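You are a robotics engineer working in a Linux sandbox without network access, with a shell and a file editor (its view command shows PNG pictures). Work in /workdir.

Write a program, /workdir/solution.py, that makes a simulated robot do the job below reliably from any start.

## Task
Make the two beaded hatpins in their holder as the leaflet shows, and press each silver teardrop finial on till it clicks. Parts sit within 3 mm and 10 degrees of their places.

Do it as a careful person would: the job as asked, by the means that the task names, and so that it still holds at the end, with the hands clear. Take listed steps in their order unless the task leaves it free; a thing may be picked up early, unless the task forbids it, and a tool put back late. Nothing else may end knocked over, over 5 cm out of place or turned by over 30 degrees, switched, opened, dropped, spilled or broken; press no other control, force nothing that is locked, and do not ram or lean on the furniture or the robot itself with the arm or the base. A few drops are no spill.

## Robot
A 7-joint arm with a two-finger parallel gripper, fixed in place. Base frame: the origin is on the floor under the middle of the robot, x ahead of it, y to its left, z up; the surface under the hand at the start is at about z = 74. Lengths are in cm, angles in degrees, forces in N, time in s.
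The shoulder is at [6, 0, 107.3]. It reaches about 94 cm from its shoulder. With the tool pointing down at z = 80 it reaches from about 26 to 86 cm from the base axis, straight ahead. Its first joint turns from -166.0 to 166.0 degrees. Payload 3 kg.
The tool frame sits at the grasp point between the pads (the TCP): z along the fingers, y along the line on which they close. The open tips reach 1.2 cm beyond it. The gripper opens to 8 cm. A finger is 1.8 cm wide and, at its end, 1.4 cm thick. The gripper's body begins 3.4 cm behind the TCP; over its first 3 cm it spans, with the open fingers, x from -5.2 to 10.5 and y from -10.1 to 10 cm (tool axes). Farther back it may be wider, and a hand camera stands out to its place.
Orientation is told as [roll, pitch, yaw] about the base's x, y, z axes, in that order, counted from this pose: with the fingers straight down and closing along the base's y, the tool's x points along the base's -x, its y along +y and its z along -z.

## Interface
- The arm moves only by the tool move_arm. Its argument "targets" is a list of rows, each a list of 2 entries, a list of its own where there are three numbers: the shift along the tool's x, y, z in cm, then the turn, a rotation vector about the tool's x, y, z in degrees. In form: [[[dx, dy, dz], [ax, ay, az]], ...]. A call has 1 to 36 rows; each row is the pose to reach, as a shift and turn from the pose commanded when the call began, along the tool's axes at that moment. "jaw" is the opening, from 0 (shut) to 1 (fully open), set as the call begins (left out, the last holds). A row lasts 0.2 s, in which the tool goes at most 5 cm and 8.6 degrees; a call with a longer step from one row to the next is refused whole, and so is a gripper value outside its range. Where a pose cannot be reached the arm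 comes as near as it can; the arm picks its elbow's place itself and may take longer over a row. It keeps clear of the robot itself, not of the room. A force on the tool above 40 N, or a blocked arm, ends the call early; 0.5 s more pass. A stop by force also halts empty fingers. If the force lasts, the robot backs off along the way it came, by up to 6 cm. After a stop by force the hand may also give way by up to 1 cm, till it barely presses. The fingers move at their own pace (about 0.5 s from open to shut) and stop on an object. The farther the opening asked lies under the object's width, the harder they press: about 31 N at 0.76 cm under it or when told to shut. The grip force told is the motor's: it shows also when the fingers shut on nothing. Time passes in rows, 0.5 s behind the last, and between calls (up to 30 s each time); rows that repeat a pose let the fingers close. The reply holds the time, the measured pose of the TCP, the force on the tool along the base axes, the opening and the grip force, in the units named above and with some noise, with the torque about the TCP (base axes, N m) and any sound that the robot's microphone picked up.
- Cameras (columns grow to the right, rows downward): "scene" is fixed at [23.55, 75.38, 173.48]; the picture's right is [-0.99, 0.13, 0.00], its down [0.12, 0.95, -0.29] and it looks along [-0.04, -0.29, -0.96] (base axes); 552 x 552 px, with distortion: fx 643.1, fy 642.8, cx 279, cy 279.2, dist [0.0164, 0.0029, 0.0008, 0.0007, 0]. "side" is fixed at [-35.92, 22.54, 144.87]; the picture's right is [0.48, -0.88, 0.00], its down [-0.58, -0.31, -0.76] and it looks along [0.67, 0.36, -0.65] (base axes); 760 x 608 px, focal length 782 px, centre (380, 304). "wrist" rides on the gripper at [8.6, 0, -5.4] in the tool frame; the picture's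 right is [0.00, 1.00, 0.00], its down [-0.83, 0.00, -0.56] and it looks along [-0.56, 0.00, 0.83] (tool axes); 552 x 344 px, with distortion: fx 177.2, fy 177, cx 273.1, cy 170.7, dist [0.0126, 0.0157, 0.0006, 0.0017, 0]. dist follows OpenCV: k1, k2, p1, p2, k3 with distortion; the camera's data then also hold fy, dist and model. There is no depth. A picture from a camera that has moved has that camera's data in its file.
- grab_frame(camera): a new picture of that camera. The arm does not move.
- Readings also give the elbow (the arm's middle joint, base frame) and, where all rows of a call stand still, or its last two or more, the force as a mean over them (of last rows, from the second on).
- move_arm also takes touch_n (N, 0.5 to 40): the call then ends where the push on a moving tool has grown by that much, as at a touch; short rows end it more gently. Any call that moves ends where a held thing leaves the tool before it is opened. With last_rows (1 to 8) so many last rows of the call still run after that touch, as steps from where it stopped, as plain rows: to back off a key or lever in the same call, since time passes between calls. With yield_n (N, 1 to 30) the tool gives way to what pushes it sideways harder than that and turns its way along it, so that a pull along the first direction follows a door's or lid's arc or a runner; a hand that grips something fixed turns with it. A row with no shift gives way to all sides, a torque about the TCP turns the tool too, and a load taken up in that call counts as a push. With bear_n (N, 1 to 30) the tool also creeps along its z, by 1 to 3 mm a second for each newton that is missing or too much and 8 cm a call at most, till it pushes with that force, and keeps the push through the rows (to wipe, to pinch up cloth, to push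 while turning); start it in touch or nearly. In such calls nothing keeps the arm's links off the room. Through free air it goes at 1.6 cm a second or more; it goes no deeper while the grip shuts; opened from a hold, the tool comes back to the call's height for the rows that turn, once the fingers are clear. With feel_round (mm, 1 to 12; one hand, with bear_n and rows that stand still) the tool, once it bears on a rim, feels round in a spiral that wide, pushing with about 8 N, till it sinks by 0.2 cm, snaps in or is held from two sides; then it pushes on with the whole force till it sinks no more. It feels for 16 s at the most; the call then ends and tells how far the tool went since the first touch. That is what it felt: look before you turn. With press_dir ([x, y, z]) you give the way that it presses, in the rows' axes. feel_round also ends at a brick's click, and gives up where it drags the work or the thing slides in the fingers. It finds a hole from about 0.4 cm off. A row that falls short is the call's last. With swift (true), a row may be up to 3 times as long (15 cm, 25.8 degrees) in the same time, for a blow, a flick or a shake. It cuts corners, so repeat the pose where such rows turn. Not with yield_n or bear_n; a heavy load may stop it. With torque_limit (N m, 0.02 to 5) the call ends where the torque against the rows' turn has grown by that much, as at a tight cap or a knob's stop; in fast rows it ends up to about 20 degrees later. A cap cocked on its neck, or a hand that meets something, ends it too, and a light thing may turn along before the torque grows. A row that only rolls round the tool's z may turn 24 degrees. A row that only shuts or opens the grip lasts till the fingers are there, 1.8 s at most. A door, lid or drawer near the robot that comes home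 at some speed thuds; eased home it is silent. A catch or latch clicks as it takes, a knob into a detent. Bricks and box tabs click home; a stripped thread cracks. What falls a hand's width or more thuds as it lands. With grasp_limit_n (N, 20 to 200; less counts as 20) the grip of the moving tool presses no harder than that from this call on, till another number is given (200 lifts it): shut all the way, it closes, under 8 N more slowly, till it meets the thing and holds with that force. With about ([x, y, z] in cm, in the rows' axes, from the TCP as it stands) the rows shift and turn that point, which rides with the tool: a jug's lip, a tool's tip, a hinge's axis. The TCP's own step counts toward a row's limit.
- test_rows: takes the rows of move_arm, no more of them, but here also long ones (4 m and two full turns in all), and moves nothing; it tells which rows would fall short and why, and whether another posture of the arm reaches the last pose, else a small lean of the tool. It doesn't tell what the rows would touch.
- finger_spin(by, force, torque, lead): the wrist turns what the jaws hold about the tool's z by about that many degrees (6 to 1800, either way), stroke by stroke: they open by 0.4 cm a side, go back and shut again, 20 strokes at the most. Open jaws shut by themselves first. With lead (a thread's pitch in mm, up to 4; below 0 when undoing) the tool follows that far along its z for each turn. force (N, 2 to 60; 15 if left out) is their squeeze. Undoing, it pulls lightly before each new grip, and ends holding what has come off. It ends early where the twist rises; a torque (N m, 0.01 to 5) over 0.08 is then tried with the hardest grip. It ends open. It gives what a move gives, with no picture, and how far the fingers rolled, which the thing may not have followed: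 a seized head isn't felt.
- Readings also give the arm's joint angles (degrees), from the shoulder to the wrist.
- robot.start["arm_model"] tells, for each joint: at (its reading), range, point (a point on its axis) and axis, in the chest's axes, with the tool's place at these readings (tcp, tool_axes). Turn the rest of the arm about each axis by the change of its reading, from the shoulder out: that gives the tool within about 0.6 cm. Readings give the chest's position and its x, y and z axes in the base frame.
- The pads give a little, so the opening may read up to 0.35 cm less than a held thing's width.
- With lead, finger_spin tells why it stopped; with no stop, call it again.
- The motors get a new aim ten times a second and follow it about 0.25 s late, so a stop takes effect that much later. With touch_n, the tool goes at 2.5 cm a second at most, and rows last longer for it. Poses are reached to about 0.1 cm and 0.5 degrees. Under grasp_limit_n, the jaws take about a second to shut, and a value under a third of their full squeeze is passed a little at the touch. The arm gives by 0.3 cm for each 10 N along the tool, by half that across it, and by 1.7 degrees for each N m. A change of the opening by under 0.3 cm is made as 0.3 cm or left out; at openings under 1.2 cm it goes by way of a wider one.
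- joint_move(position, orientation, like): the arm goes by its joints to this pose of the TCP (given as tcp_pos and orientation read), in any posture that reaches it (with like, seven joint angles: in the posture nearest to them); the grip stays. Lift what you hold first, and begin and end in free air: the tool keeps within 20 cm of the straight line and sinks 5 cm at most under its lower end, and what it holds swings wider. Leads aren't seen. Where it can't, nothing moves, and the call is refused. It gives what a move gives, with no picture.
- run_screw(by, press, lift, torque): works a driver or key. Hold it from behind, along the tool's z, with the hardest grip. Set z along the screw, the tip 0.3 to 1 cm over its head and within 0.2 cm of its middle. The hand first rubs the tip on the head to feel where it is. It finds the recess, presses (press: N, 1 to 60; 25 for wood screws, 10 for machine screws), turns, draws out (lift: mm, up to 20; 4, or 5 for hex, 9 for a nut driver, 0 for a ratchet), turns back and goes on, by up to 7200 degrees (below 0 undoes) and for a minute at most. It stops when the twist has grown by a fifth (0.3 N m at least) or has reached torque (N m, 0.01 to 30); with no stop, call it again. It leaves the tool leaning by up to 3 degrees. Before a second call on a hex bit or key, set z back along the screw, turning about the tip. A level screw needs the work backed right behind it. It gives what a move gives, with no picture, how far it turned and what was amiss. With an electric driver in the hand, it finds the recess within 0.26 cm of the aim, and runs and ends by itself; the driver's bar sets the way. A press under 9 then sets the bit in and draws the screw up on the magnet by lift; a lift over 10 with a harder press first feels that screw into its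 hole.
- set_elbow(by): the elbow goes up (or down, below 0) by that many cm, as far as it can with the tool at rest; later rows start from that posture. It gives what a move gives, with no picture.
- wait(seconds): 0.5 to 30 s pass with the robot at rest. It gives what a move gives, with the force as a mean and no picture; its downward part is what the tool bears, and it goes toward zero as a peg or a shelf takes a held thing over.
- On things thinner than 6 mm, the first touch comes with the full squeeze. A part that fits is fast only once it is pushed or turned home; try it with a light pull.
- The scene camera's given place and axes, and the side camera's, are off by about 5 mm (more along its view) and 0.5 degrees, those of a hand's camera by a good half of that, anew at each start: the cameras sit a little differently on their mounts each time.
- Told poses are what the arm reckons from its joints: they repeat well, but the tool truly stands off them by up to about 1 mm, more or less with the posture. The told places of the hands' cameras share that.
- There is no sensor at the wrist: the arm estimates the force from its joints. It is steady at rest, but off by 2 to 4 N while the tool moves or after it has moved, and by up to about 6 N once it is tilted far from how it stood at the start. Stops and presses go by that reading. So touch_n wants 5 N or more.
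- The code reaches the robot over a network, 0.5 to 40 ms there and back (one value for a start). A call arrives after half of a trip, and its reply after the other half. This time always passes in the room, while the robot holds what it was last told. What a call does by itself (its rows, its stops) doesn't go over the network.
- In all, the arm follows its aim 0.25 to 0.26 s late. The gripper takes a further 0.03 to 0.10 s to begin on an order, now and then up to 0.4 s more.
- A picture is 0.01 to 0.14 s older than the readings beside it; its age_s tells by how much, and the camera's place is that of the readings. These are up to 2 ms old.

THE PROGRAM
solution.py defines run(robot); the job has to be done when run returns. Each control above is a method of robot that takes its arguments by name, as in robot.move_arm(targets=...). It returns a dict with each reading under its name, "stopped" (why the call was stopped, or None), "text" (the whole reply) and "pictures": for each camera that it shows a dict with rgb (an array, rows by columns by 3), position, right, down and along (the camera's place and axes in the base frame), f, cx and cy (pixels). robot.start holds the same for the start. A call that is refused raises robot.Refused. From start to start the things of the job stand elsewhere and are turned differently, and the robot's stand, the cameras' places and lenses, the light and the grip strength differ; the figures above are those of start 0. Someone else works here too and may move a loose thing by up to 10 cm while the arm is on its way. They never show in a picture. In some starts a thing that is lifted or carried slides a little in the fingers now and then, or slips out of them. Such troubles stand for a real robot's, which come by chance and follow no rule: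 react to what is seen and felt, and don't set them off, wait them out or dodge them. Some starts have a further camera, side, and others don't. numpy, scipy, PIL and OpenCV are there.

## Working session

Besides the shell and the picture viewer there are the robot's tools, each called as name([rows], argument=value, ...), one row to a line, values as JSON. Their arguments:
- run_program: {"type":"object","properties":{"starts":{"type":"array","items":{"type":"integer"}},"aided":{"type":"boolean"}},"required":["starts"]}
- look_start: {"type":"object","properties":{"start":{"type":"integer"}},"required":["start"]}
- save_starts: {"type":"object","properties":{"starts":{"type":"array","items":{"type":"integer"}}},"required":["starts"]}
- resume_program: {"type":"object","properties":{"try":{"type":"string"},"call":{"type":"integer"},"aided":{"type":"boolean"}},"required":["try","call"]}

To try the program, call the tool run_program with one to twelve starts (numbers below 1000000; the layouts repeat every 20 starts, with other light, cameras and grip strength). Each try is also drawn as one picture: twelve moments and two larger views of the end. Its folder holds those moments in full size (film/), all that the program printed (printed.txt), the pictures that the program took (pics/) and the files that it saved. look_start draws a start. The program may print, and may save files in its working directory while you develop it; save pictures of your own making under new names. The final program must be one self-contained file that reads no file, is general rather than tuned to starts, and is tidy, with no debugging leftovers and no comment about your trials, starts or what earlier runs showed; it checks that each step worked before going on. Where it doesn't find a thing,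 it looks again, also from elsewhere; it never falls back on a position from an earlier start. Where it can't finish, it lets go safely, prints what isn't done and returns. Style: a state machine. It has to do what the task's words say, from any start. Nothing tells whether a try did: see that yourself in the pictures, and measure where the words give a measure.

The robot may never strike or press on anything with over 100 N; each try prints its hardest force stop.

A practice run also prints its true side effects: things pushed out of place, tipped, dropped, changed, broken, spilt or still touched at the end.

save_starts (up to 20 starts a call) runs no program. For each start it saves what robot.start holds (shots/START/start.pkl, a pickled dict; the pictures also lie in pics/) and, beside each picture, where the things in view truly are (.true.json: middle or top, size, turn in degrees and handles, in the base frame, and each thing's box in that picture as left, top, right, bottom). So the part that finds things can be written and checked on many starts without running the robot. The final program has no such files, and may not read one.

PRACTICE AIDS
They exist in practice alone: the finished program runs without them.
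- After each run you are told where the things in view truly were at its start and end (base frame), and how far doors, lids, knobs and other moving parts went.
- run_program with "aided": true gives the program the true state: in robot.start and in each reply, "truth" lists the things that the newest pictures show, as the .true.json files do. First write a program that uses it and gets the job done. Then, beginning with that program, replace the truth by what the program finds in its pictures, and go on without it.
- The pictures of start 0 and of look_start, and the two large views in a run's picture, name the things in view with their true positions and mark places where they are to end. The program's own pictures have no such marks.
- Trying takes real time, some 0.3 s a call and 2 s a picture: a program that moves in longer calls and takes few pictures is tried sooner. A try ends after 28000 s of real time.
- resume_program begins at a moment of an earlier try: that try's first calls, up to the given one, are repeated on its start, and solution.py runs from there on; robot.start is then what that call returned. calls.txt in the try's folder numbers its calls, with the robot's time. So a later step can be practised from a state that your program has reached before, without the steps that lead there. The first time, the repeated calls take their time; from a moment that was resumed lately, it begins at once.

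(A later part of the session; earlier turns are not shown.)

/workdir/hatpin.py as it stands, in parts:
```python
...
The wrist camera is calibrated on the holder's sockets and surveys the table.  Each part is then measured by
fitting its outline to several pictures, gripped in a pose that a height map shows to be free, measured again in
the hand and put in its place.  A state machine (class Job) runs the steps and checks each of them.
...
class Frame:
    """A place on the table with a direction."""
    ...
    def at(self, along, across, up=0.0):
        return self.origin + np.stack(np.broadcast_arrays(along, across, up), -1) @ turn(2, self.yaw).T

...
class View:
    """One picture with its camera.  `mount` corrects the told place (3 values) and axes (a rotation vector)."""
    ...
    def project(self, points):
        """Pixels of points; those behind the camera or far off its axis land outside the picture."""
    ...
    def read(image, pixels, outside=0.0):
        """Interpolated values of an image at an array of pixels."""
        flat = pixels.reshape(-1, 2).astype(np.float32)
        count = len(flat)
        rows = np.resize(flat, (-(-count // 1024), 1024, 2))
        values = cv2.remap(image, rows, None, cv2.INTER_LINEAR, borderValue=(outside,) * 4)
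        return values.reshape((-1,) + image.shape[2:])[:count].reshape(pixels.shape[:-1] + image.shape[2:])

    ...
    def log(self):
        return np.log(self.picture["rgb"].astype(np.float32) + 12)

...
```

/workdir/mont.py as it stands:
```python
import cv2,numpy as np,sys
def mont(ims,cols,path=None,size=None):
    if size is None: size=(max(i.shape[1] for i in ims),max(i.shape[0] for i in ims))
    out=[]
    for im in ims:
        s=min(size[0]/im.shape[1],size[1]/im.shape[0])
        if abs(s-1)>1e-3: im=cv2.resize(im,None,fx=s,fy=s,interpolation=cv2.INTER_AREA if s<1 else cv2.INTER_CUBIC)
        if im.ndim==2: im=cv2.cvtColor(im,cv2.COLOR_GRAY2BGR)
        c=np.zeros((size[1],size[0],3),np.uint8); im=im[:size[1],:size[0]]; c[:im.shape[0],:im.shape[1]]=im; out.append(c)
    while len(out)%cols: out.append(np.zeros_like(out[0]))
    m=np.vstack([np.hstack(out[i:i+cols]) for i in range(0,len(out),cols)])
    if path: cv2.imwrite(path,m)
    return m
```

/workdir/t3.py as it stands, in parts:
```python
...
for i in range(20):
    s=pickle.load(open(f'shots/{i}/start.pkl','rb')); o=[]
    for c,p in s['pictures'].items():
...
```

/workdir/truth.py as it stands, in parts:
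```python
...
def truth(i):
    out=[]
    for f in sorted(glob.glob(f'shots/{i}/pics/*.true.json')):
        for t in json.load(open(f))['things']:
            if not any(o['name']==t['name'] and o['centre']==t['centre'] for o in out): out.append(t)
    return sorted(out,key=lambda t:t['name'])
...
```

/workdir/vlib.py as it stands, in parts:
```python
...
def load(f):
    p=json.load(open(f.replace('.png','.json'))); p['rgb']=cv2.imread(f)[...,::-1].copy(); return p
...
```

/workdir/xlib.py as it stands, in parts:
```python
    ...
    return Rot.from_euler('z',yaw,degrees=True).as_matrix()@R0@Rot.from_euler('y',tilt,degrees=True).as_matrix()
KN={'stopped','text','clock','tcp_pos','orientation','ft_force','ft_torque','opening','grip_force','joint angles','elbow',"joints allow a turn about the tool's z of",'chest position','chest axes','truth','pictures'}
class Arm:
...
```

View /workdir/v/a.png

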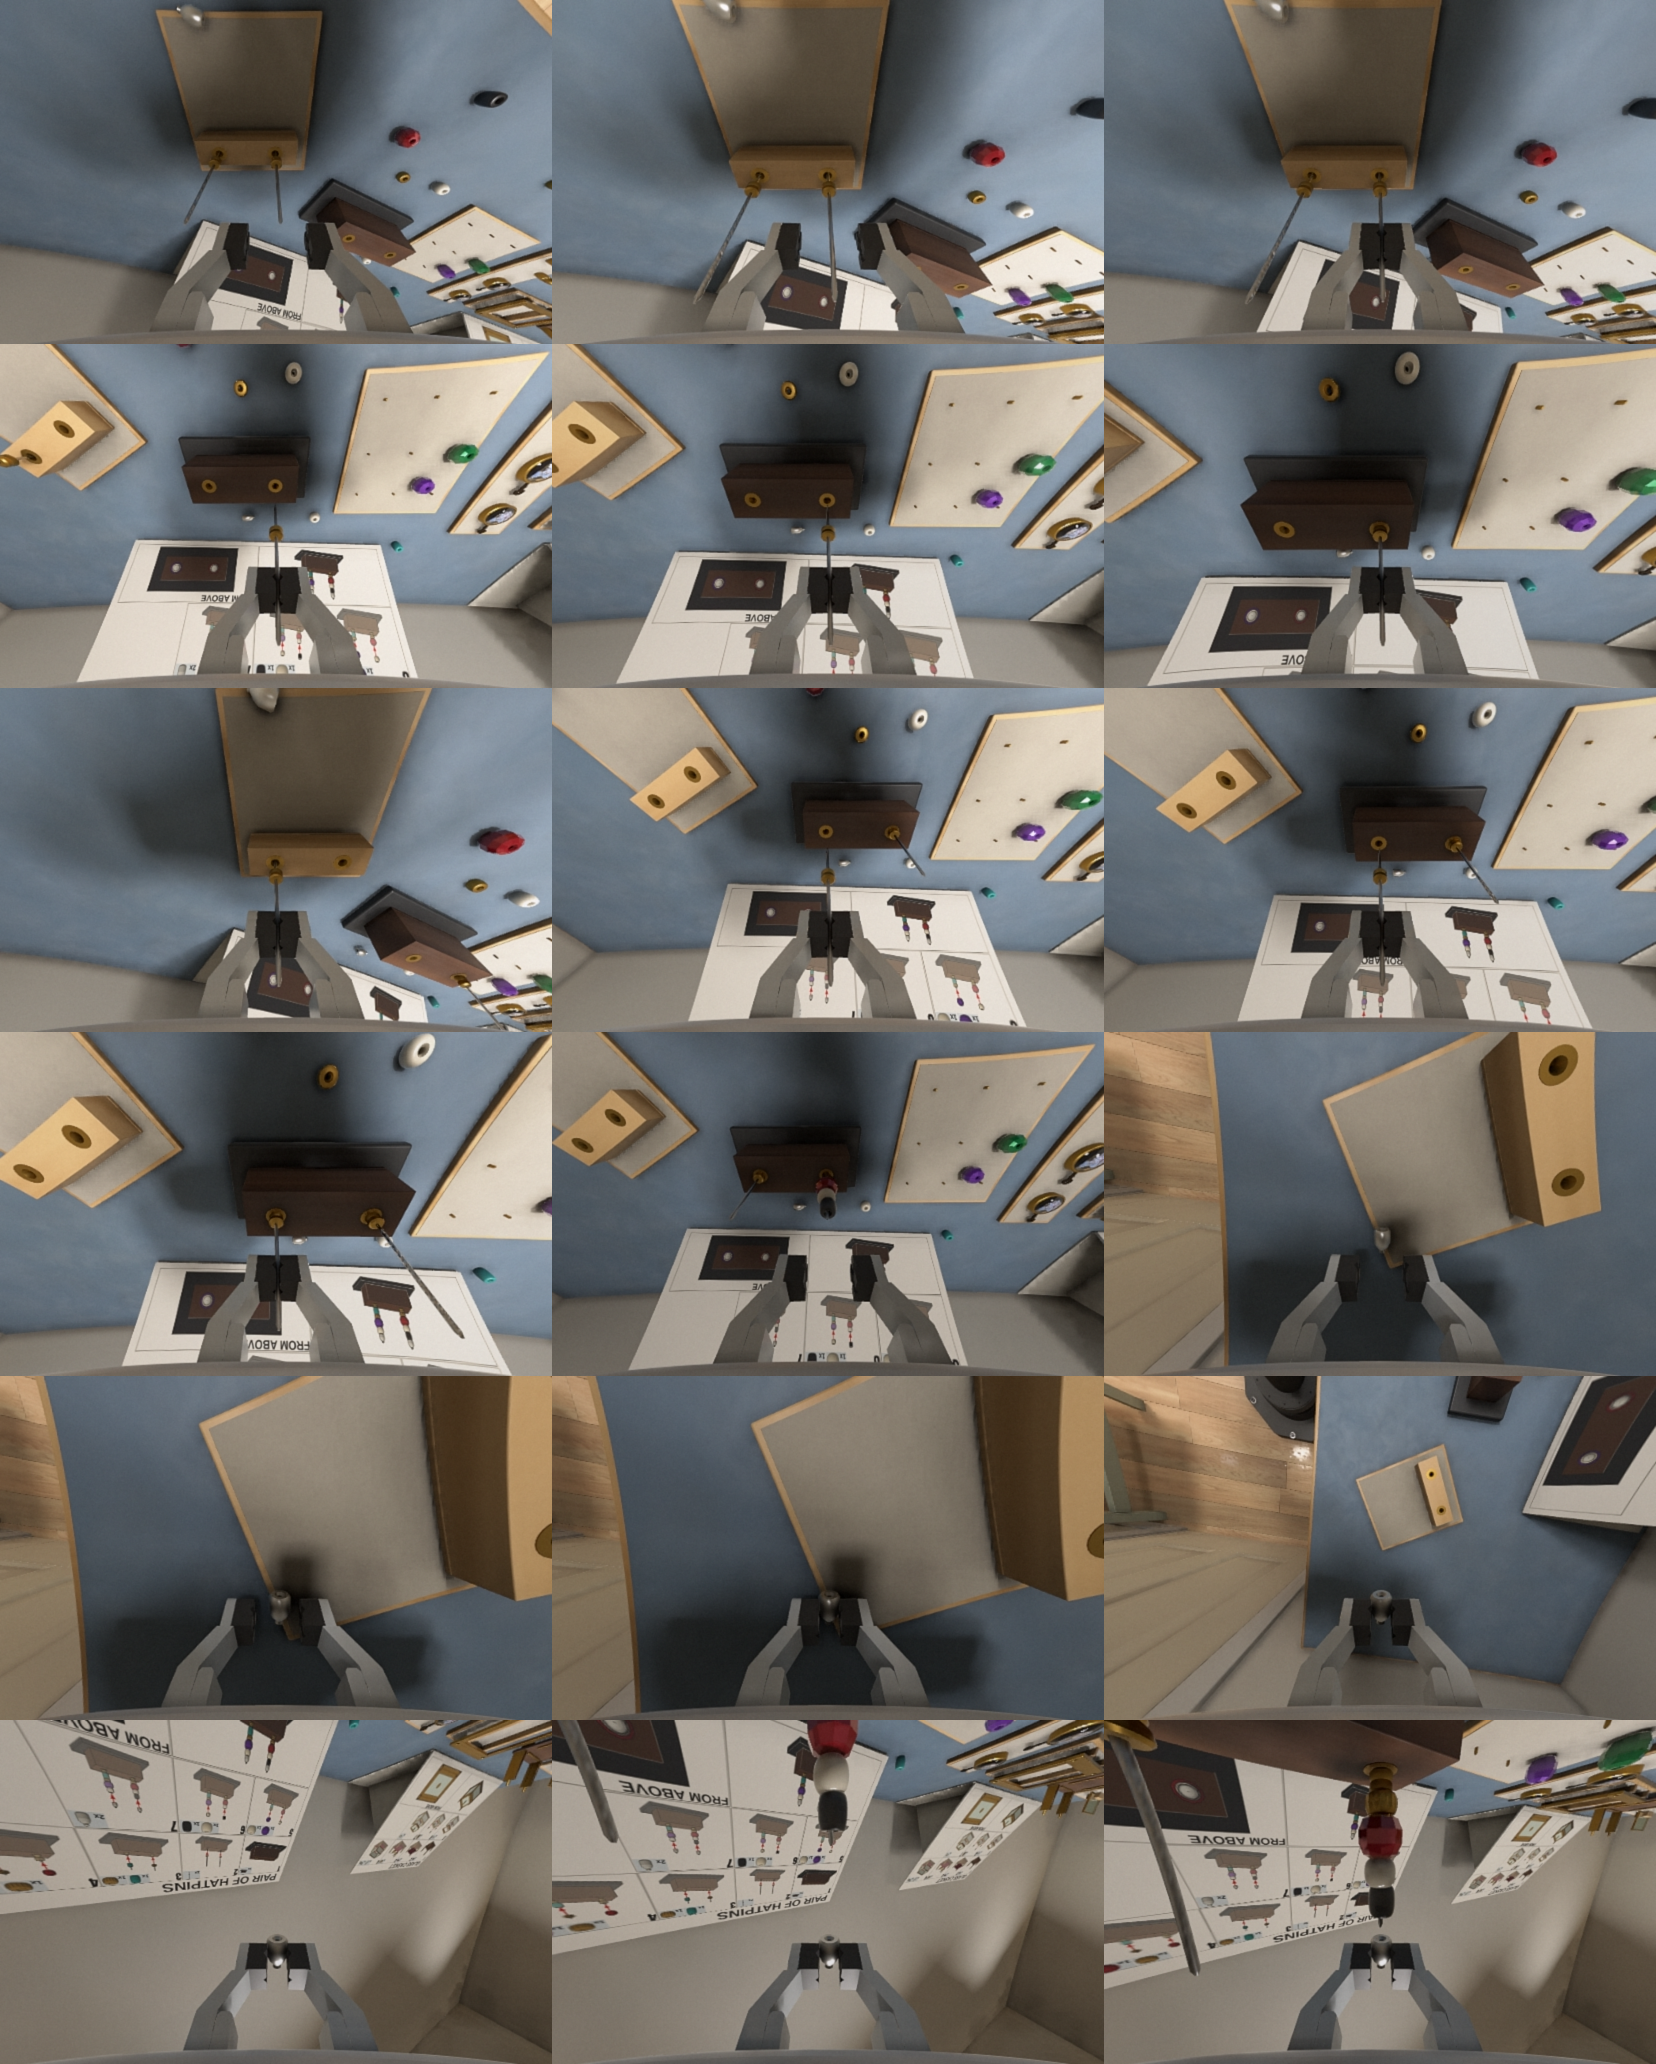

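```bash
cd /workdir; cat > /tmp/a.py <<'E'
import sys; sys.path.insert(0,'/workdir')
from hatpin import *; from mont import *; from truth import truth; import pickle
ims=[]
for i in range(20):
    s=pickle.load(open(f'shots/{i}/start.pkl','rb')); v=View(s['pictures']['scene']); T=truth(i)
    b=[t for t in T if t['name']=='bead board'][0]; h=[t for t in T if 'holder' in t['name']]
    yaw=b['yaw']; o=Frame(np.r_[b['centre'][:2],74.5],yaw).at(20,1.5) if not h else np.r_[h[0]['centre'][:2],74.5]
    F=Frame(o,yaw); u,w=np.meshgrid(np.arange(-48,40,.2),np.arange(26,-26,-.2))
    im=View.read(v.picture['rgb'],v.project(F.at(u,w)))[...,::-1].copy(); cv2.putText(im,str(i),(5,20),0,.7,(0,0,255),2); ims.append(im)
mont(ims,4,'v/a.png')
E
python3 /tmp/a.py
```

```text
Traceback (most recent call last):
  File "/tmp/a.py", line 6, in <module>
    b=[t for t in T if t['name']=='bead board'][0]; h=[t for t in T if 'holder' in t['name']]
      ~~~~~~~~~~~~~~~~~~~~~~~~~~~~~~~~~~~~~~~~~^^^
IndexError: list index out of range
```

View /workdir/v/a.png

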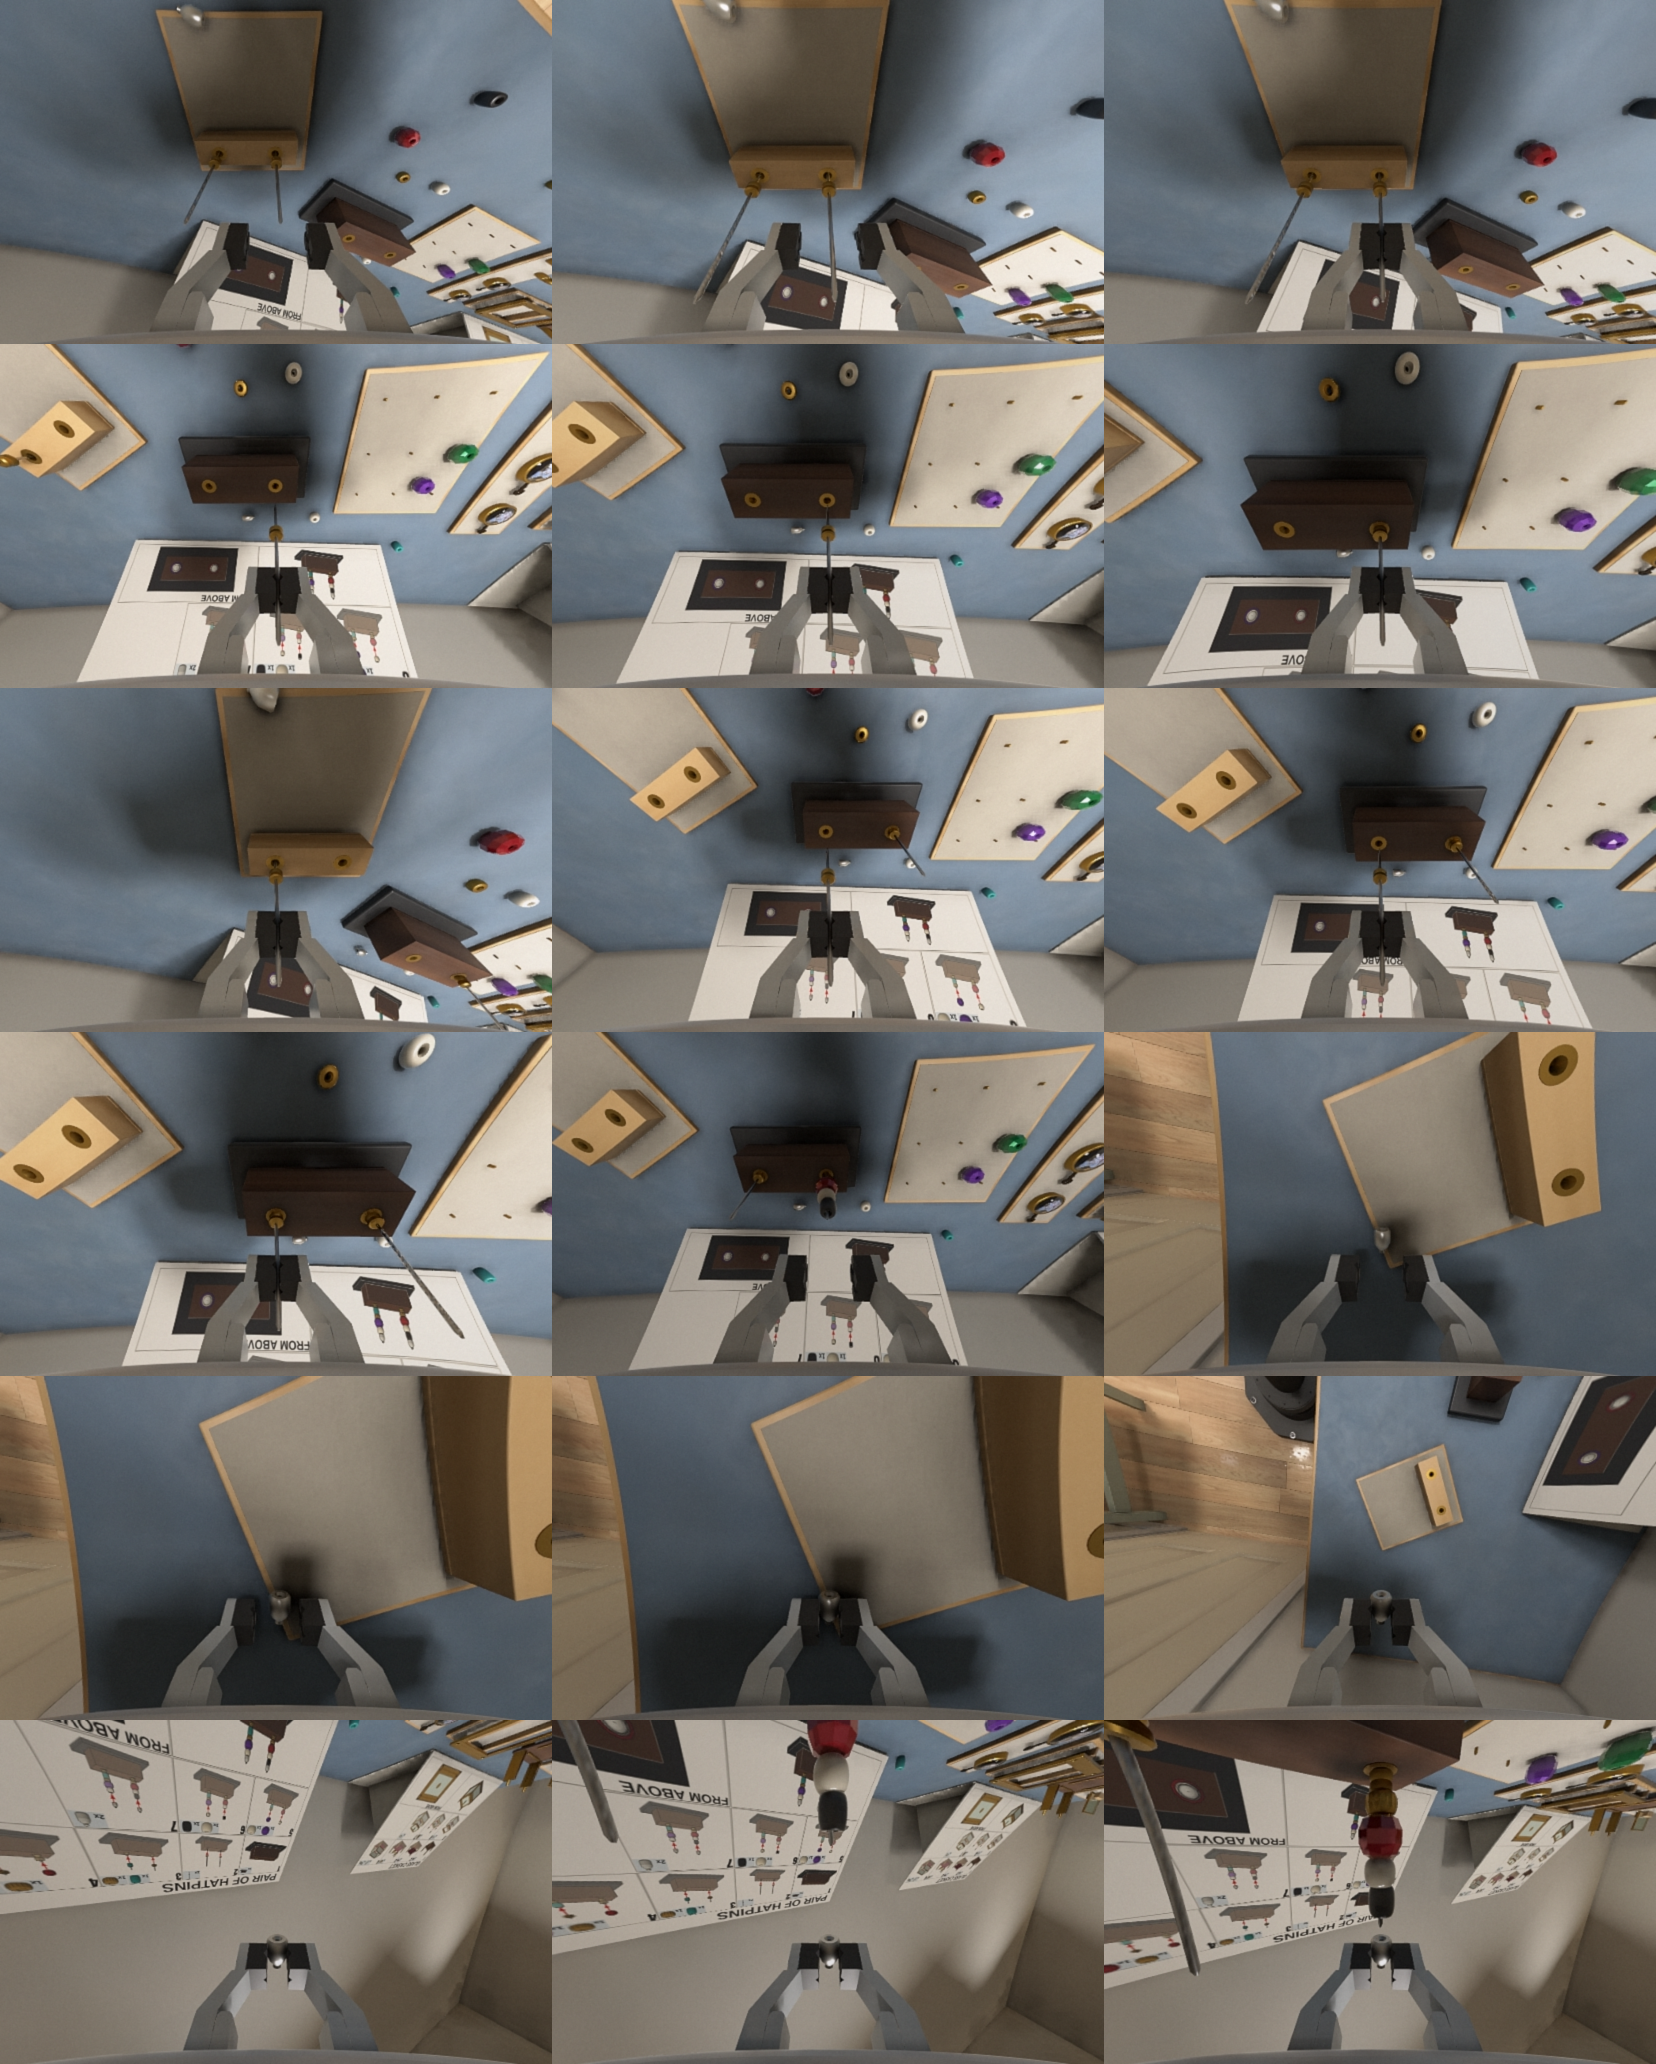

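```bash
cd /workdir; cat > holders.py <<'E'
H={0:(24.5,58.5),1:(29.5,53.5),2:(19.5,63.5),3:(19.5,68.5),4:(59,31),5:(48,34.6),6:(29.5,58.5),7:(29.5,68.5),8:(24.5,63.5),9:(56,34.8),10:(24.5,63.5),11:(29.5,68.5),12:(24.5,63.5),13:(24.5,58.5),14:(14.5,53.5),15:(55.4,35.5),16:(19.5,68.5),17:(24.5,58.5),18:(62.5,35),19:(55,28)}
Y={i:-45 if i in (4,5,9,15,18,19) else 0 for i in H}
E
cat > /tmp/a.py <<'E'
import sys; sys.path.insert(0,'/workdir')
from hatpin import *; from mont import *; from holders import *; import pickle
ims=[]
for i in range(20):
    s=pickle.load(open(f'shots/{i}/start.pkl','rb')); v=View(s['pictures']['scene'])
    F=Frame(np.r_[H[i],74.5],Y[i]); u,w=np.meshgrid(np.arange(-48,40,.2),np.arange(26,-26,-.2))
    im=View.read(v.picture['rgb'],v.project(F.at(u,w)))[...,::-1].copy(); cv2.putText(im,str(i),(5,20),0,.7,(0,0,255),2); ims.append(im)
    print(i,s['tcp_pos'],s['orientation'],np.int32(s['joint angles']),s['chest position'],np.round(s['pictures']['wrist']['f']),s['pictures']['wrist']['rgb'].shape)
mont(ims,4,'v/a.png')
E
python3 /tmp/a.py
```

```text
0 [21.39, 45.38, 108.74] [-0.2, 0.0, 0.2] [ 70 -12   0 129   0  62  71] [-0.0, -0.0, 107.29] 177.0 (344, 552, 3)
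1 [8.85, 54.38, 105.87] [0.0, 0.0, 0.0] [ 84   0   2 120   0  59  86] [-0.01, -0.01, 107.28] 177.0 (344, 552, 3)
2 [30.18, 47.16, 109.34] [0.0, 0.0, -0.1] [ 60  -4   2 119   0  64  62] [-0.02, -0.01, 107.3] 177.0 (344, 552, 3)
3 [12.36, 39.74, 101.7] [0.0, 0.0, 0.0] [ 78 -21   1 149   0  51  80] [-0.01, -0.0, 107.3] 177.0 (344, 552, 3)
4 [13.18, 37.86, 110.3] [0.0, 0.0, -0.1] [ 78 -30   0 143   0  66  79] [-0.0, 0.01, 107.31] 177.0 (344, 552, 3)
5 [16.22, 46.8, 109.4] [0.0, 0.0, -0.1] [ 77 -12   0 129   0  63  77] [0.0, -0.01, 107.31] 177.0 (344, 552, 3)
6 [-1.62, 45.04, 101.12] [0.0, 0.0, 0.1] [ 38 -21  59 139  23  54  82] [0.02, -0.02, 107.29] 177.0 (344, 552, 3)
7 [21.86, 38.27, 108.36] [0.0, -0.1, 0.1] [ 66 -23   0 141   0  62  67] [0.01, 0.01, 107.29] 177.0 (344, 552, 3)
8 [6.63, 45.9, 109.36] [-0.1, 0.0, 0.1] [ 63 -17  24 132   8  63  82] [-0.0, 0.0, 107.31] 177.0 (344, 552, 3)
9 [32.02, 45.93, 109.93] [0.0, 0.0, -0.1] [ 58  -4   1 119   0  64  60] [-0.0, 0.02, 107.29] 177.0 (344, 552, 3)
10 [14.7, 53.78, 109.57] [0.0, 0.0, 0.0] [ 79  -1   1 116   0  64  80] [0.0, 0.01, 107.3] 177.0 (344, 552, 3)
11 [29.4, 39.68, 101.55] [-0.1, 0.1, 0.1] [ 58 -10   0 139   0  51  59] [0.0, 0.01, 107.3] 177.0 (344, 552, 3)
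12 [40.58, 33.86, 99.41] [0.0, 0.0, 0.0] [ 43  -5   0 136   0  48  44] [0.02, 0.03, 107.31] 177.0 (344, 552, 3)
13 [33.93, 44.51, 104.97] [0.0, 0.0, 0.0] [ 57  -2   0 124   0  57  57] [0.01, 0.01, 107.3] 177.0 (344, 552, 3)
14 [-3.63, 45.0, 103.51] [0.0, 0.0, 0.1] [ 48 -20  51 137  18  56  87] [-0.0, 0.01, 107.3] 177.0 (344, 552, 3)
15 [19.66, 42.91, 108.88] [0.0, 0.0, -0.1] [ 71 -17   0 135   0  62  72] [-0.0, 0.0, 107.31] 177.0 (344, 552, 3)
16 [41.13, 24.31, 102.33] [0.0, 0.1, 0.2] [ 34 -17   0 144   0  52  34] [-0.01, 0.01, 107.31] 177.0 (344, 552, 3)
17 [40.87, 17.15, 100.21] [0.0, 0.0, 0.0] [ 23 -22   2 153   1  49  25] [-0.01, -0.01, 107.31] 177.0 (344, 552, 3)
18 [26.1, 42.14, 104.05] [0.0, 0.0, 0.0] [ 63 -11   0 136   0  55  64] [0.01, -0.01, 107.31] 177.0 (344, 552, 3)
19 [26.31, 39.68, 102.04] [0.0, 0.0, 0.0] [ 62 -13   0 141   0  51  62] [0.01, 0.01, 107.31] 177.0 (344, 552, 3)
```

View /workdir/v/a.png

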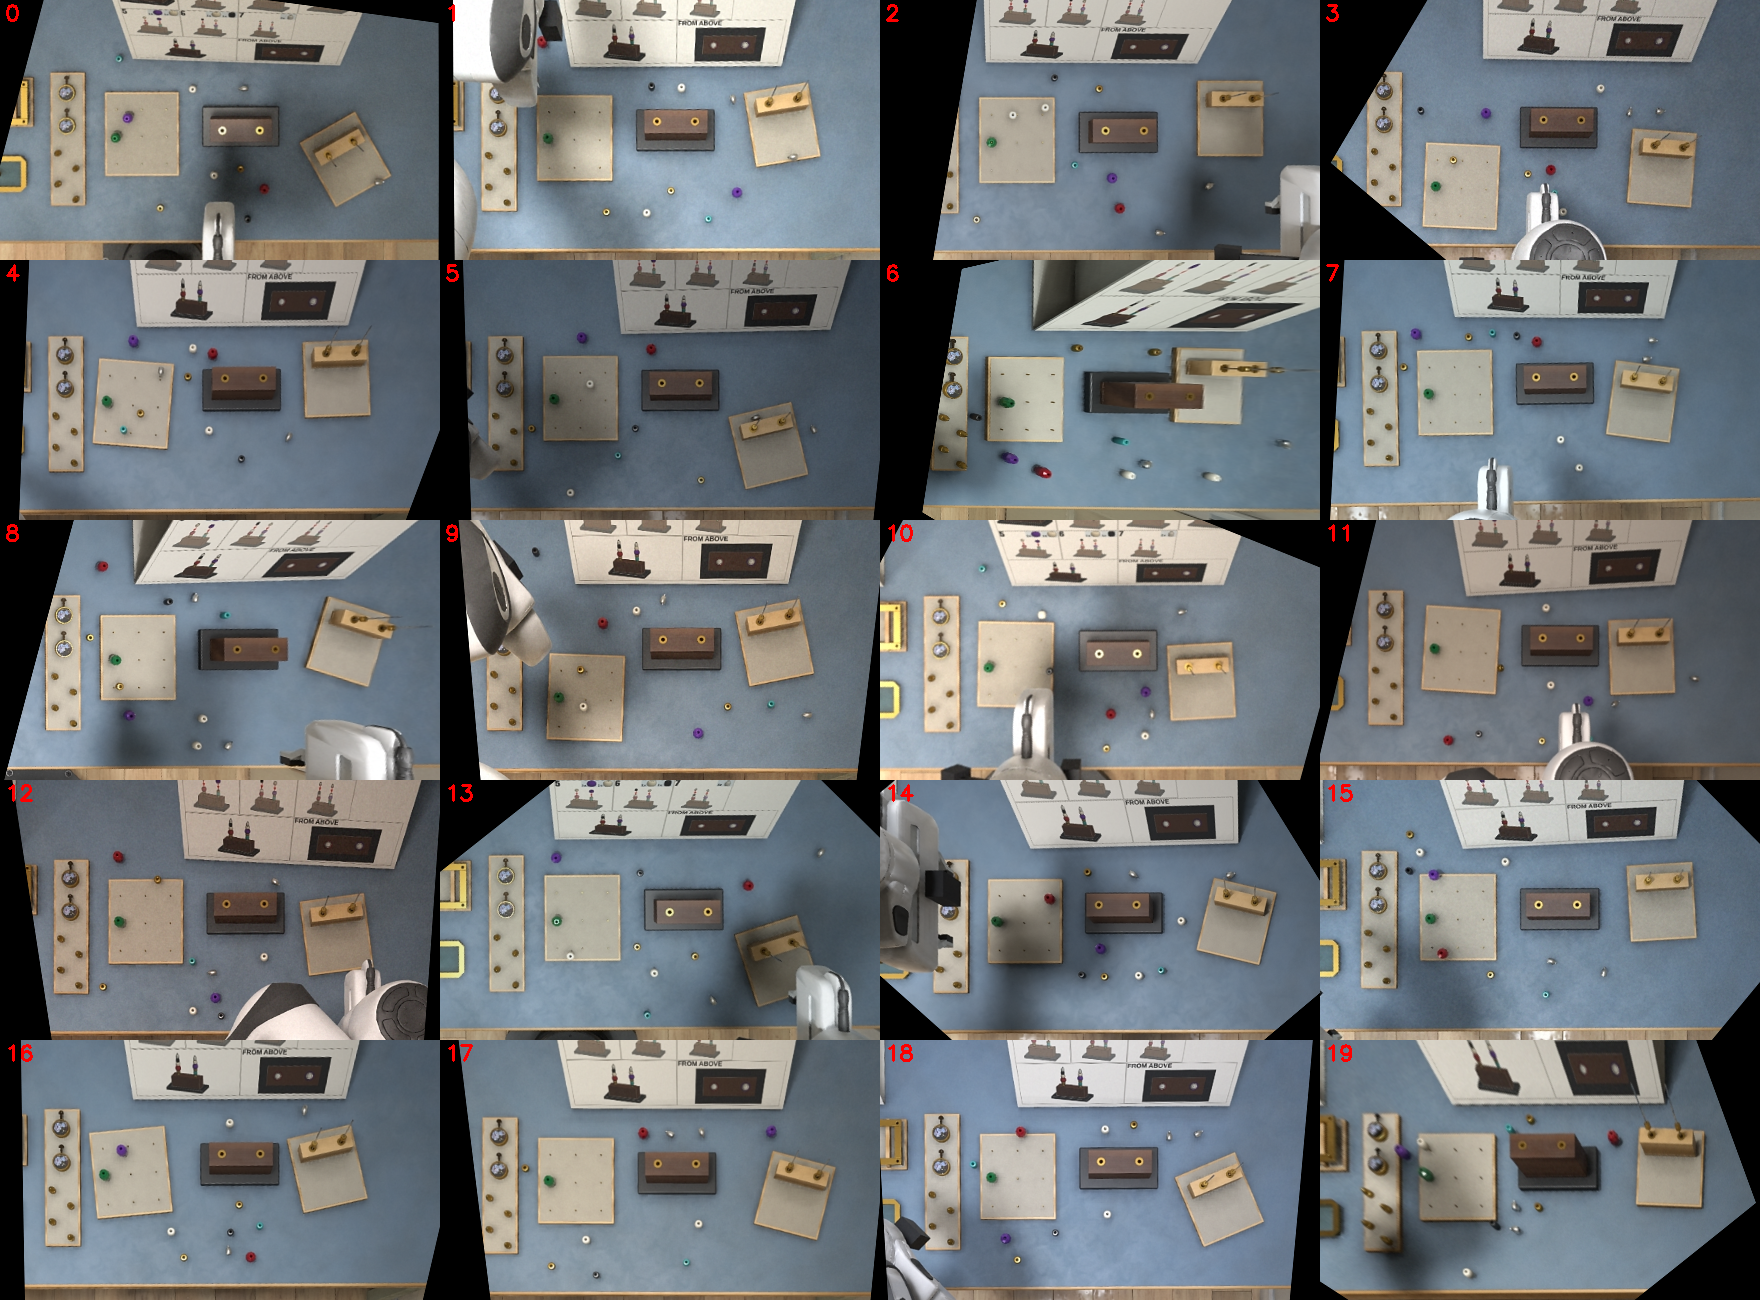

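```bash
cd /workdir; cat > /tmp/a.py <<'E'
import sys; sys.path.insert(0,'/workdir')
from hatpin import *; from xlib import rpy; import pickle
for i in range(0,20,2):
    s=pickle.load(open(f'shots/{i}/start.pkl','rb')); v=View(s['pictures']['wrist']); R=rpy(s['orientation'])
    print(i,np.round(R.T@(v.eye-s['tcp_pos']),2),np.round(R.T@v.axes[:,2],3),np.round(R.T@v.axes[:,0],3),v.focal,v.middle,np.round(np.array(s['arm_model']['tcp'])+s['chest position']-s['tcp_pos'],2))
print({k:(v if k!='rgb' else 0) for k,v in s['pictures']['wrist'].items()})
L=[r for r in pickle.load(open('runs/005_start0/log.pkl','rb')) if 'wrist' in r['pictures']]
A=np.vstack([np.c_[rpy(r['state']['orientation']),np.eye(3)] for r in L]); b=np.concatenate([r['pictures']['wrist']['position']-np.array(r['state']['tcp_pos']) for r in L])
x=np.linalg.lstsq(A,b,rcond=None)[0]; print(x,np.round((A@x-b).reshape(-1,3),3).std(0))
print(s['text'])
E
python3 /tmp/a.py; cat runs/008_start0/printed.txt | cut -c1-260 | tail -32
```

```text
0 [ 8.53  0.06 -5.44] [-0.562 -0.001  0.827] [-0.001  1.     0.001] [177.2 177. ] [273.1 170.7] [ 0.03 -0.03  0.  ]
2 [ 8.76  0.01 -5.4 ] [-0.561  0.001  0.828] [-0.     1.    -0.001] [177.2 177. ] [273.1 170.7] [-0.04 -0.03 -0.02]
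4 [ 8.63 -0.1  -5.43] [-0.562  0.001  0.827] [ 0.     1.    -0.002] [177.2 177. ] [273.1 170.7] [-0.01  0.    0.  ]
6 [ 8.6   0.13 -5.4 ] [-0.562  0.     0.827] [0.001 1.    0.   ] [177.2 177. ] [273.1 170.7] [ 0.04 -0.01 -0.03]
8 [ 8.68  0.03 -5.44] [-0.562  0.     0.827] [-0.     1.    -0.001] [177.2 177. ] [273.1 170.7] [0.02 0.   0.02]
10 [ 8.68 -0.05 -5.41] [-0.563  0.     0.826] [-0.     1.    -0.001] [177.2 177. ] [273.1 170.7] [0.01 0.02 0.  ]
12 [ 8.73 -0.08 -5.45] [-0.562  0.001  0.827] [ 0.     1.    -0.001] [177.2 177. ] [273.1 170.7] [0.01 0.03 0.02]
14 [ 8.63  0.11 -5.44] [-0.563 -0.     0.827] [-0.001  1.     0.   ] [177.2 177. ] [273.1 170.7] [ 0.03  0.03 -0.  ]
16 [ 8.74  0.03 -5.41] [-0.561  0.     0.828] [0.001 1.    0.   ] [177.2 177. ] [273.1 170.7] [-0.02 -0.02  0.  ]
18 [ 8.62  0.12 -5.42] [-0.563  0.002  0.827] [ 0.     1.    -0.002] [177.2 177. ] [273.1 170.7] [0.   0.   0.02]
{'position': array([ 17.48,  42.26, 109.47]), 'right': array([-2.0e-04,  1.0e+00,  1.9e-03]), 'down': array([ 8.266e-01, -8.000e-04,  5.629e-01]), 'along': array([ 0.5629,  0.0017, -0.8266]), 'f': 177.2, 'cx': 273.1, 'cy': 170.7, 'fy': 177.0, 'dist': array([0.0126, 0.0157, 0.0006, 0.0017, 0.    ]), 'model': 'radial', 'age_s': 0.03, 'rgb': 0}
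[ 8.62452481e+00  1.31913609e-03 -5.40123049e+00  7.84050553e-02
  8.72163544e-02  1.98512150e-02] [0.01113181 0.01511416 0.02128727]
clock: 0.0
tcp_pos: [26.1, 42.14, 104.05]
orientation: [0.0, 0.0, 0.0]
ft_force: [0.0, 0.0, 0.0]
ft_torque: [0.0, 0.0, 0.0]
opening: 8.02
grip_force: 0.0
joint angles: [63.9, -11.8, 0.6, 136.6, 0.1, 55.1, 64.4]
elbow: [6.61, 1.5, 139.89]
chest position: [0.01, -0.01, 107.31]
chest axes: [[1.0, -0.0002, 0.0], [0.0002, 1.0, 0.0], [0.0, 0.0, 1.0]]
   truth {'name': 'teardrop finial', 'centre': [20.9, 58.6, 87.6], 'yaw': -76.0, 'tilt': 0, 'foot_top_z': [86.6, 88.5]}
p 0 -> [20.83 58.59 89.72] [0.0, -0.1, 89.7] F [-0.4, 0.1, 5.4] op 0.0 24.2 q [ 74  22   1 115   0  41 -13] 179.4  {'mean force': [-0.35, 0.15, 5.35]}
   truth {'name': 'teardrop finial', 'centre': [20.9, 58.6, 87.5], 'yaw': -76.0, 'tilt': 1, 'foot_top_z': [86.6, 88.5]}
p 0 -> [20.84 58.66 89.67] [-0.1, -0.3, 89.7] F [-0.4, -0.7, 8.4] op 0.0 24.4 q [ 74  22   1 115   0  41 -13] 180.9  {'mean force': [-0.43, -0.24, 7.91]}
   truth {'name': 'teardrop finial', 'centre': [20.9, 58.7, 87.5], 'yaw': -76.0, 'tilt': 1, 'foot_top_z': [86.5, 88.5]}
p 0 -> [20.86 58.68 89.71] [-0.1, -0.3, 89.7] F [-0.6, -0.7, 9.9] op 0.0 23.5 q [ 74  22   1 115   0  41 -13] 182.5  {'mean force': [-0.67, -0.6, 9.86]}
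   truth {'name': 'teardrop finial', 'centre': [20.9, 58.7, 87.5], 'yaw': -76.0, 'tilt': 1, 'foot_top_z': [86.5, 88.5]}
p 0 -> [20.89 58.7  89.68] [-0.1, -0.5, 89.7] F [-0.9, -0.8, 13.6] op 0.0 23.8 q [ 74  22   1 115   0  41 -13] 184.1  {'mean force': [-0.95, -0.85, 13.63]}
   truth {'name': 'teardrop finial', 'centre': [20.9, 58.7, 87.5], 'yaw': -76.0, 'tilt': 1, 'foot_top_z': [86.5, 88.5]}
p 0 -> [20.85 58.76 89.69] [-0.1, -0.6, 89.7] F [-0.8, -0.6, 17.2] op 0.0 24.3 q [ 74  22   1 115   0  41 -13] 185.6  {'mean force': [-0.85, -0.56, 17.22]}
   truth {'name': 'teardrop finial', 'centre': [21.0, 58.7, 87.5], 'yaw': -76.0, 'tilt': 2, 'foot_top_z': [86.5, 88.5]}
p 0 -> [20.97 58.82 89.65] [-0.2, -0.7, 89.7] F [-0.6, 0.4, 18.2] op 0.0 24.1 q [ 74  22   1 115   0  41 -13] 187.2  {'mean force': [-0.71, 0.41, 18.08]}
   truth {'name': 'teardrop finial', 'centre': [21.0, 58.8, 87.5], 'yaw': -76.0, 'tilt': 4, 'foot_top_z': [86.5, 88.5]}
p 0 -> [20.88 58.81 89.58] [-0.2, -0.7, 89.7] F [0.0, 0.2, 19.4] op 0.0 24.0 q [ 74  22   1 115   0  41 -13] 188.8  {'mean force': [-0.09, 0.08, 19.41], 'heard': 'snap'}
   truth {'name': 'teardrop finial', 'centre': [20.9, 58.8, 87.4], 'yaw': -76.0, 'tilt': 2, 'foot_top_z': [86.4, 88.4]}
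p 0 -> [20.9  58.85 89.54] [-0.2, -0.8, 89.7] F [0.3, -0.1, 23.5] op 0.0 24.6 q [ 74  22   1 115   0  40 -13] 190.3  {'mean force': [0.15, -0.24, 23.34]}
   truth {'name': 'teardrop finial', 'centre': [21.0, 58.8, 87.4], 'yaw': -76.0, 'tilt': 2, 'foot_top_z': [86.4, 88.4]}
clock: 190.3
tcp_pos: [20.86, 58.79, 89.52]
orientation: [-0.2, -0.8, 89.7]
ft_force: [0.3, -0.1, 23.5]
mean force: [0.15, -0.24, 23.34]
ft_torque: [-0.02, 0.01, 0.03]
opening: 0.0
grip_force: 24.6
joint angles: [74.7, 22.8, 1.2, 115.4, -0.7, 40.9, -13.4]
elbow: [11.1, 19.18, 133.2]
joints allow a turn about the tool's z of: [160.0, -230.0]
chest position: [-0.02, -0.04, 107.29]
chest axes: [[1.0, 0.0, 0.0002], [0.0, 1.0, 0.0005], [-0.0002, -0.0005, 1.0]]
go [20.9  58.85 92.54] -> [20.84 58.62 91.23] [0.0, 0.7, 90.2] F [1.1, 0.3, -0.5] op 0.0 24.2 q [ 74  21   1 114  -1  44 -13] 191.5  {'mean force': [0.73, 0.4, -0.61]}
   truth {'name': 'teardrop finial', 'centre': [20.9, 58.6, 87.4], 'yaw': -76.0, 'tilt': 0, 'foot_top_z': [86.5, 88.4]}
```

```bash
cd /workdir; ls runs/008_start0 runs/008_start0/pics | head -30; cat runs/008_start0/pics/*wrist.json | head -c 700; echo; head -8 runs/008_start0/calls.txt | cut -c1-200; df -h . | tail -1; du -sh runs/*
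```

```text
runs/008_start0:
calls.txt
film
film.png
log.pkl
pics
printed.txt
solution.py

runs/008_start0/pics:
167_wrist.json
167_wrist.png
171_wrist.json
171_wrist.png
174_wrist.json
174_wrist.png
176_wrist.json
176_wrist.png
178_wrist.json
178_wrist.png
180_wrist.json
180_wrist.png
182_wrist.json
182_wrist.png
184_wrist.json
184_wrist.png
187_wrist.json
187_wrist.png
189_wrist.json
189_wrist.png
{"position": [25.28, 50.84, 90.51], "right": [-0.8679, -0.4967, 0.0015], "down": [0.1241, -0.2138, 0.9689], "along": [-0.4809, 0.8412, 0.2471], "f": 177.2, "cx": 273.1, "cy": 170.7, "fy": 177.0, "dist": [0.0126, 0.0157, 0.0006, 0.0017, 0], "model": "radial", "age_s": 0.02}{"position": [20.82, 49.92, 95.95], "right": [-1.0, -0.0014, 0.0005], "down": [-0.0009, 0.827, 0.5623], "along": [-0.0012, 0.5622, -0.827], "f": 177.2, "cx": 273.1, "cy": 170.7, "fy": 177.0, "dist": [0.0126, 0.0157, 0.0006, 0.0017, 0], "model": "radial", "age_s": 0.038}{"position": [20.77, 49.95, 95.13], "right": [-1.0, 0.0069, 0.0002], "down": [0.0059, 0.8268, 0.5626], "along": [0.0037, 0.5626, -0.8268], "f": 177.2, "cx": 
1 3.9 s joint_move
2 5.5 s move_arm
3 6.8 s move_arm
4 6.9 s grab_frame
5 9.3 s move_arm
6 9.3 s grab_frame
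7 10.7 s move_arm
8 10.7 s grab_frame
/dev/vda        252G  1.6G   80G   2% /
1.4M	runs/002_start12
13M	runs/003_start0
19M	runs/004_start0
26M	runs/005_start0
39M	runs/006_start0
16M	runs/007_start0
13M	runs/008_start0
```

```bash
cd /workdir; cat > /tmp/a.py <<'E'
import sys; sys.path.insert(0,'/workdir')
from hatpin import *; from xlib import rpy; import pickle
for run,idx in (('006',range(0,44,5)),('007',range(0,15,2))):
  L=pickle.load(open(f'runs/{run}_start0/log.pkl','rb'))
  for i in idx:
    r=L[i]; R=rpy(r['state']['orientation']); print(run,i,np.round(r['pictures']['wrist']['position']-R@[8.62,0,-5.4]-r['state']['tcp_pos'],2),r['state']['tcp_pos'],np.int32(r['state']['orientation']))
E
python3 /tmp/a.py; python3 t2.py | head -4
```

```text
006 0 [0.06 0.13 0.04] [41.5, 53.27, 88.01] [  0   0 119]
006 5 [0.06 0.06 0.02] [20.77, 58.39, 84.81] [ 0  0 90]
006 10 [0.07 0.11 0.03] [46.32, 55.91, 84.32] [  0   0 119]
006 15 [0.06 0.09 0.03] [27.92, 58.51, 91.95] [ 0  0 89]
006 20 [0.07 0.07 0.04] [20.68, 58.34, 88.88] [ 0  0 89]
006 25 [0.06 0.05 0.02] [29.12, 45.93, 75.36] [ 0  0 89]
006 30 [0.07 0.07 0.02] [18.99, 48.57, 77.41] [ 0  0 89]
006 35 [0.07 0.09 0.  ] [20.63, 58.34, 86.17] [ 0  0 90]
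006 40 [0.07 0.08 0.04] [20.73, 58.49, 89.52] [ 0  0 90]
007 0 [0.07 0.08 0.02] [20.69, 58.47, 92.0] [ 0  0 89]
007 2 [0.08 0.1  0.02] [52.48, 47.15, 76.41] [ 0 19  9]
007 4 [0.08 0.09 0.02] [52.55, 47.12, 97.91] [ 0 20  9]
007 6 [0.09 0.06 0.05] [21.34, 57.56, 93.24] [  0 -70 120]
007 8 [0.1  0.07 0.02] [21.19, 57.68, 87.8] [  0 -70 120]
007 10 [0.09 0.05 0.01] [21.23, 57.73, 87.78] [  0 -70 120]
007 12 [0.08 0.05 0.05] [21.26, 57.84, 87.47] [  0 -70 119]
007 14 [0.08 0.06 0.04] [21.14, 57.66, 91.76] [  0 -69 119]
[-0.22427106  0.10549724  0.27184234] [-0.1495849   0.21192098 -0.12214257] [[20.84500251 58.54418158 79.61799932]
 [28.01396937 58.5617246  79.60048407]] [0.76 0.76 0.77 0.77 0.77 0.76 0.76 0.76 0.77 0.76 0.76 0.76 0.77 0.77
 0.76 0.76 0.76 0.77 0.76 0.76 0.76 0.76 0.77 0.76 0.76 0.76]
[-0.22787458  0.10343711  0.27298368] [-0.15577604  0.22599695 -0.11512168] [[20.8451314  58.54407679 79.61708387]
```

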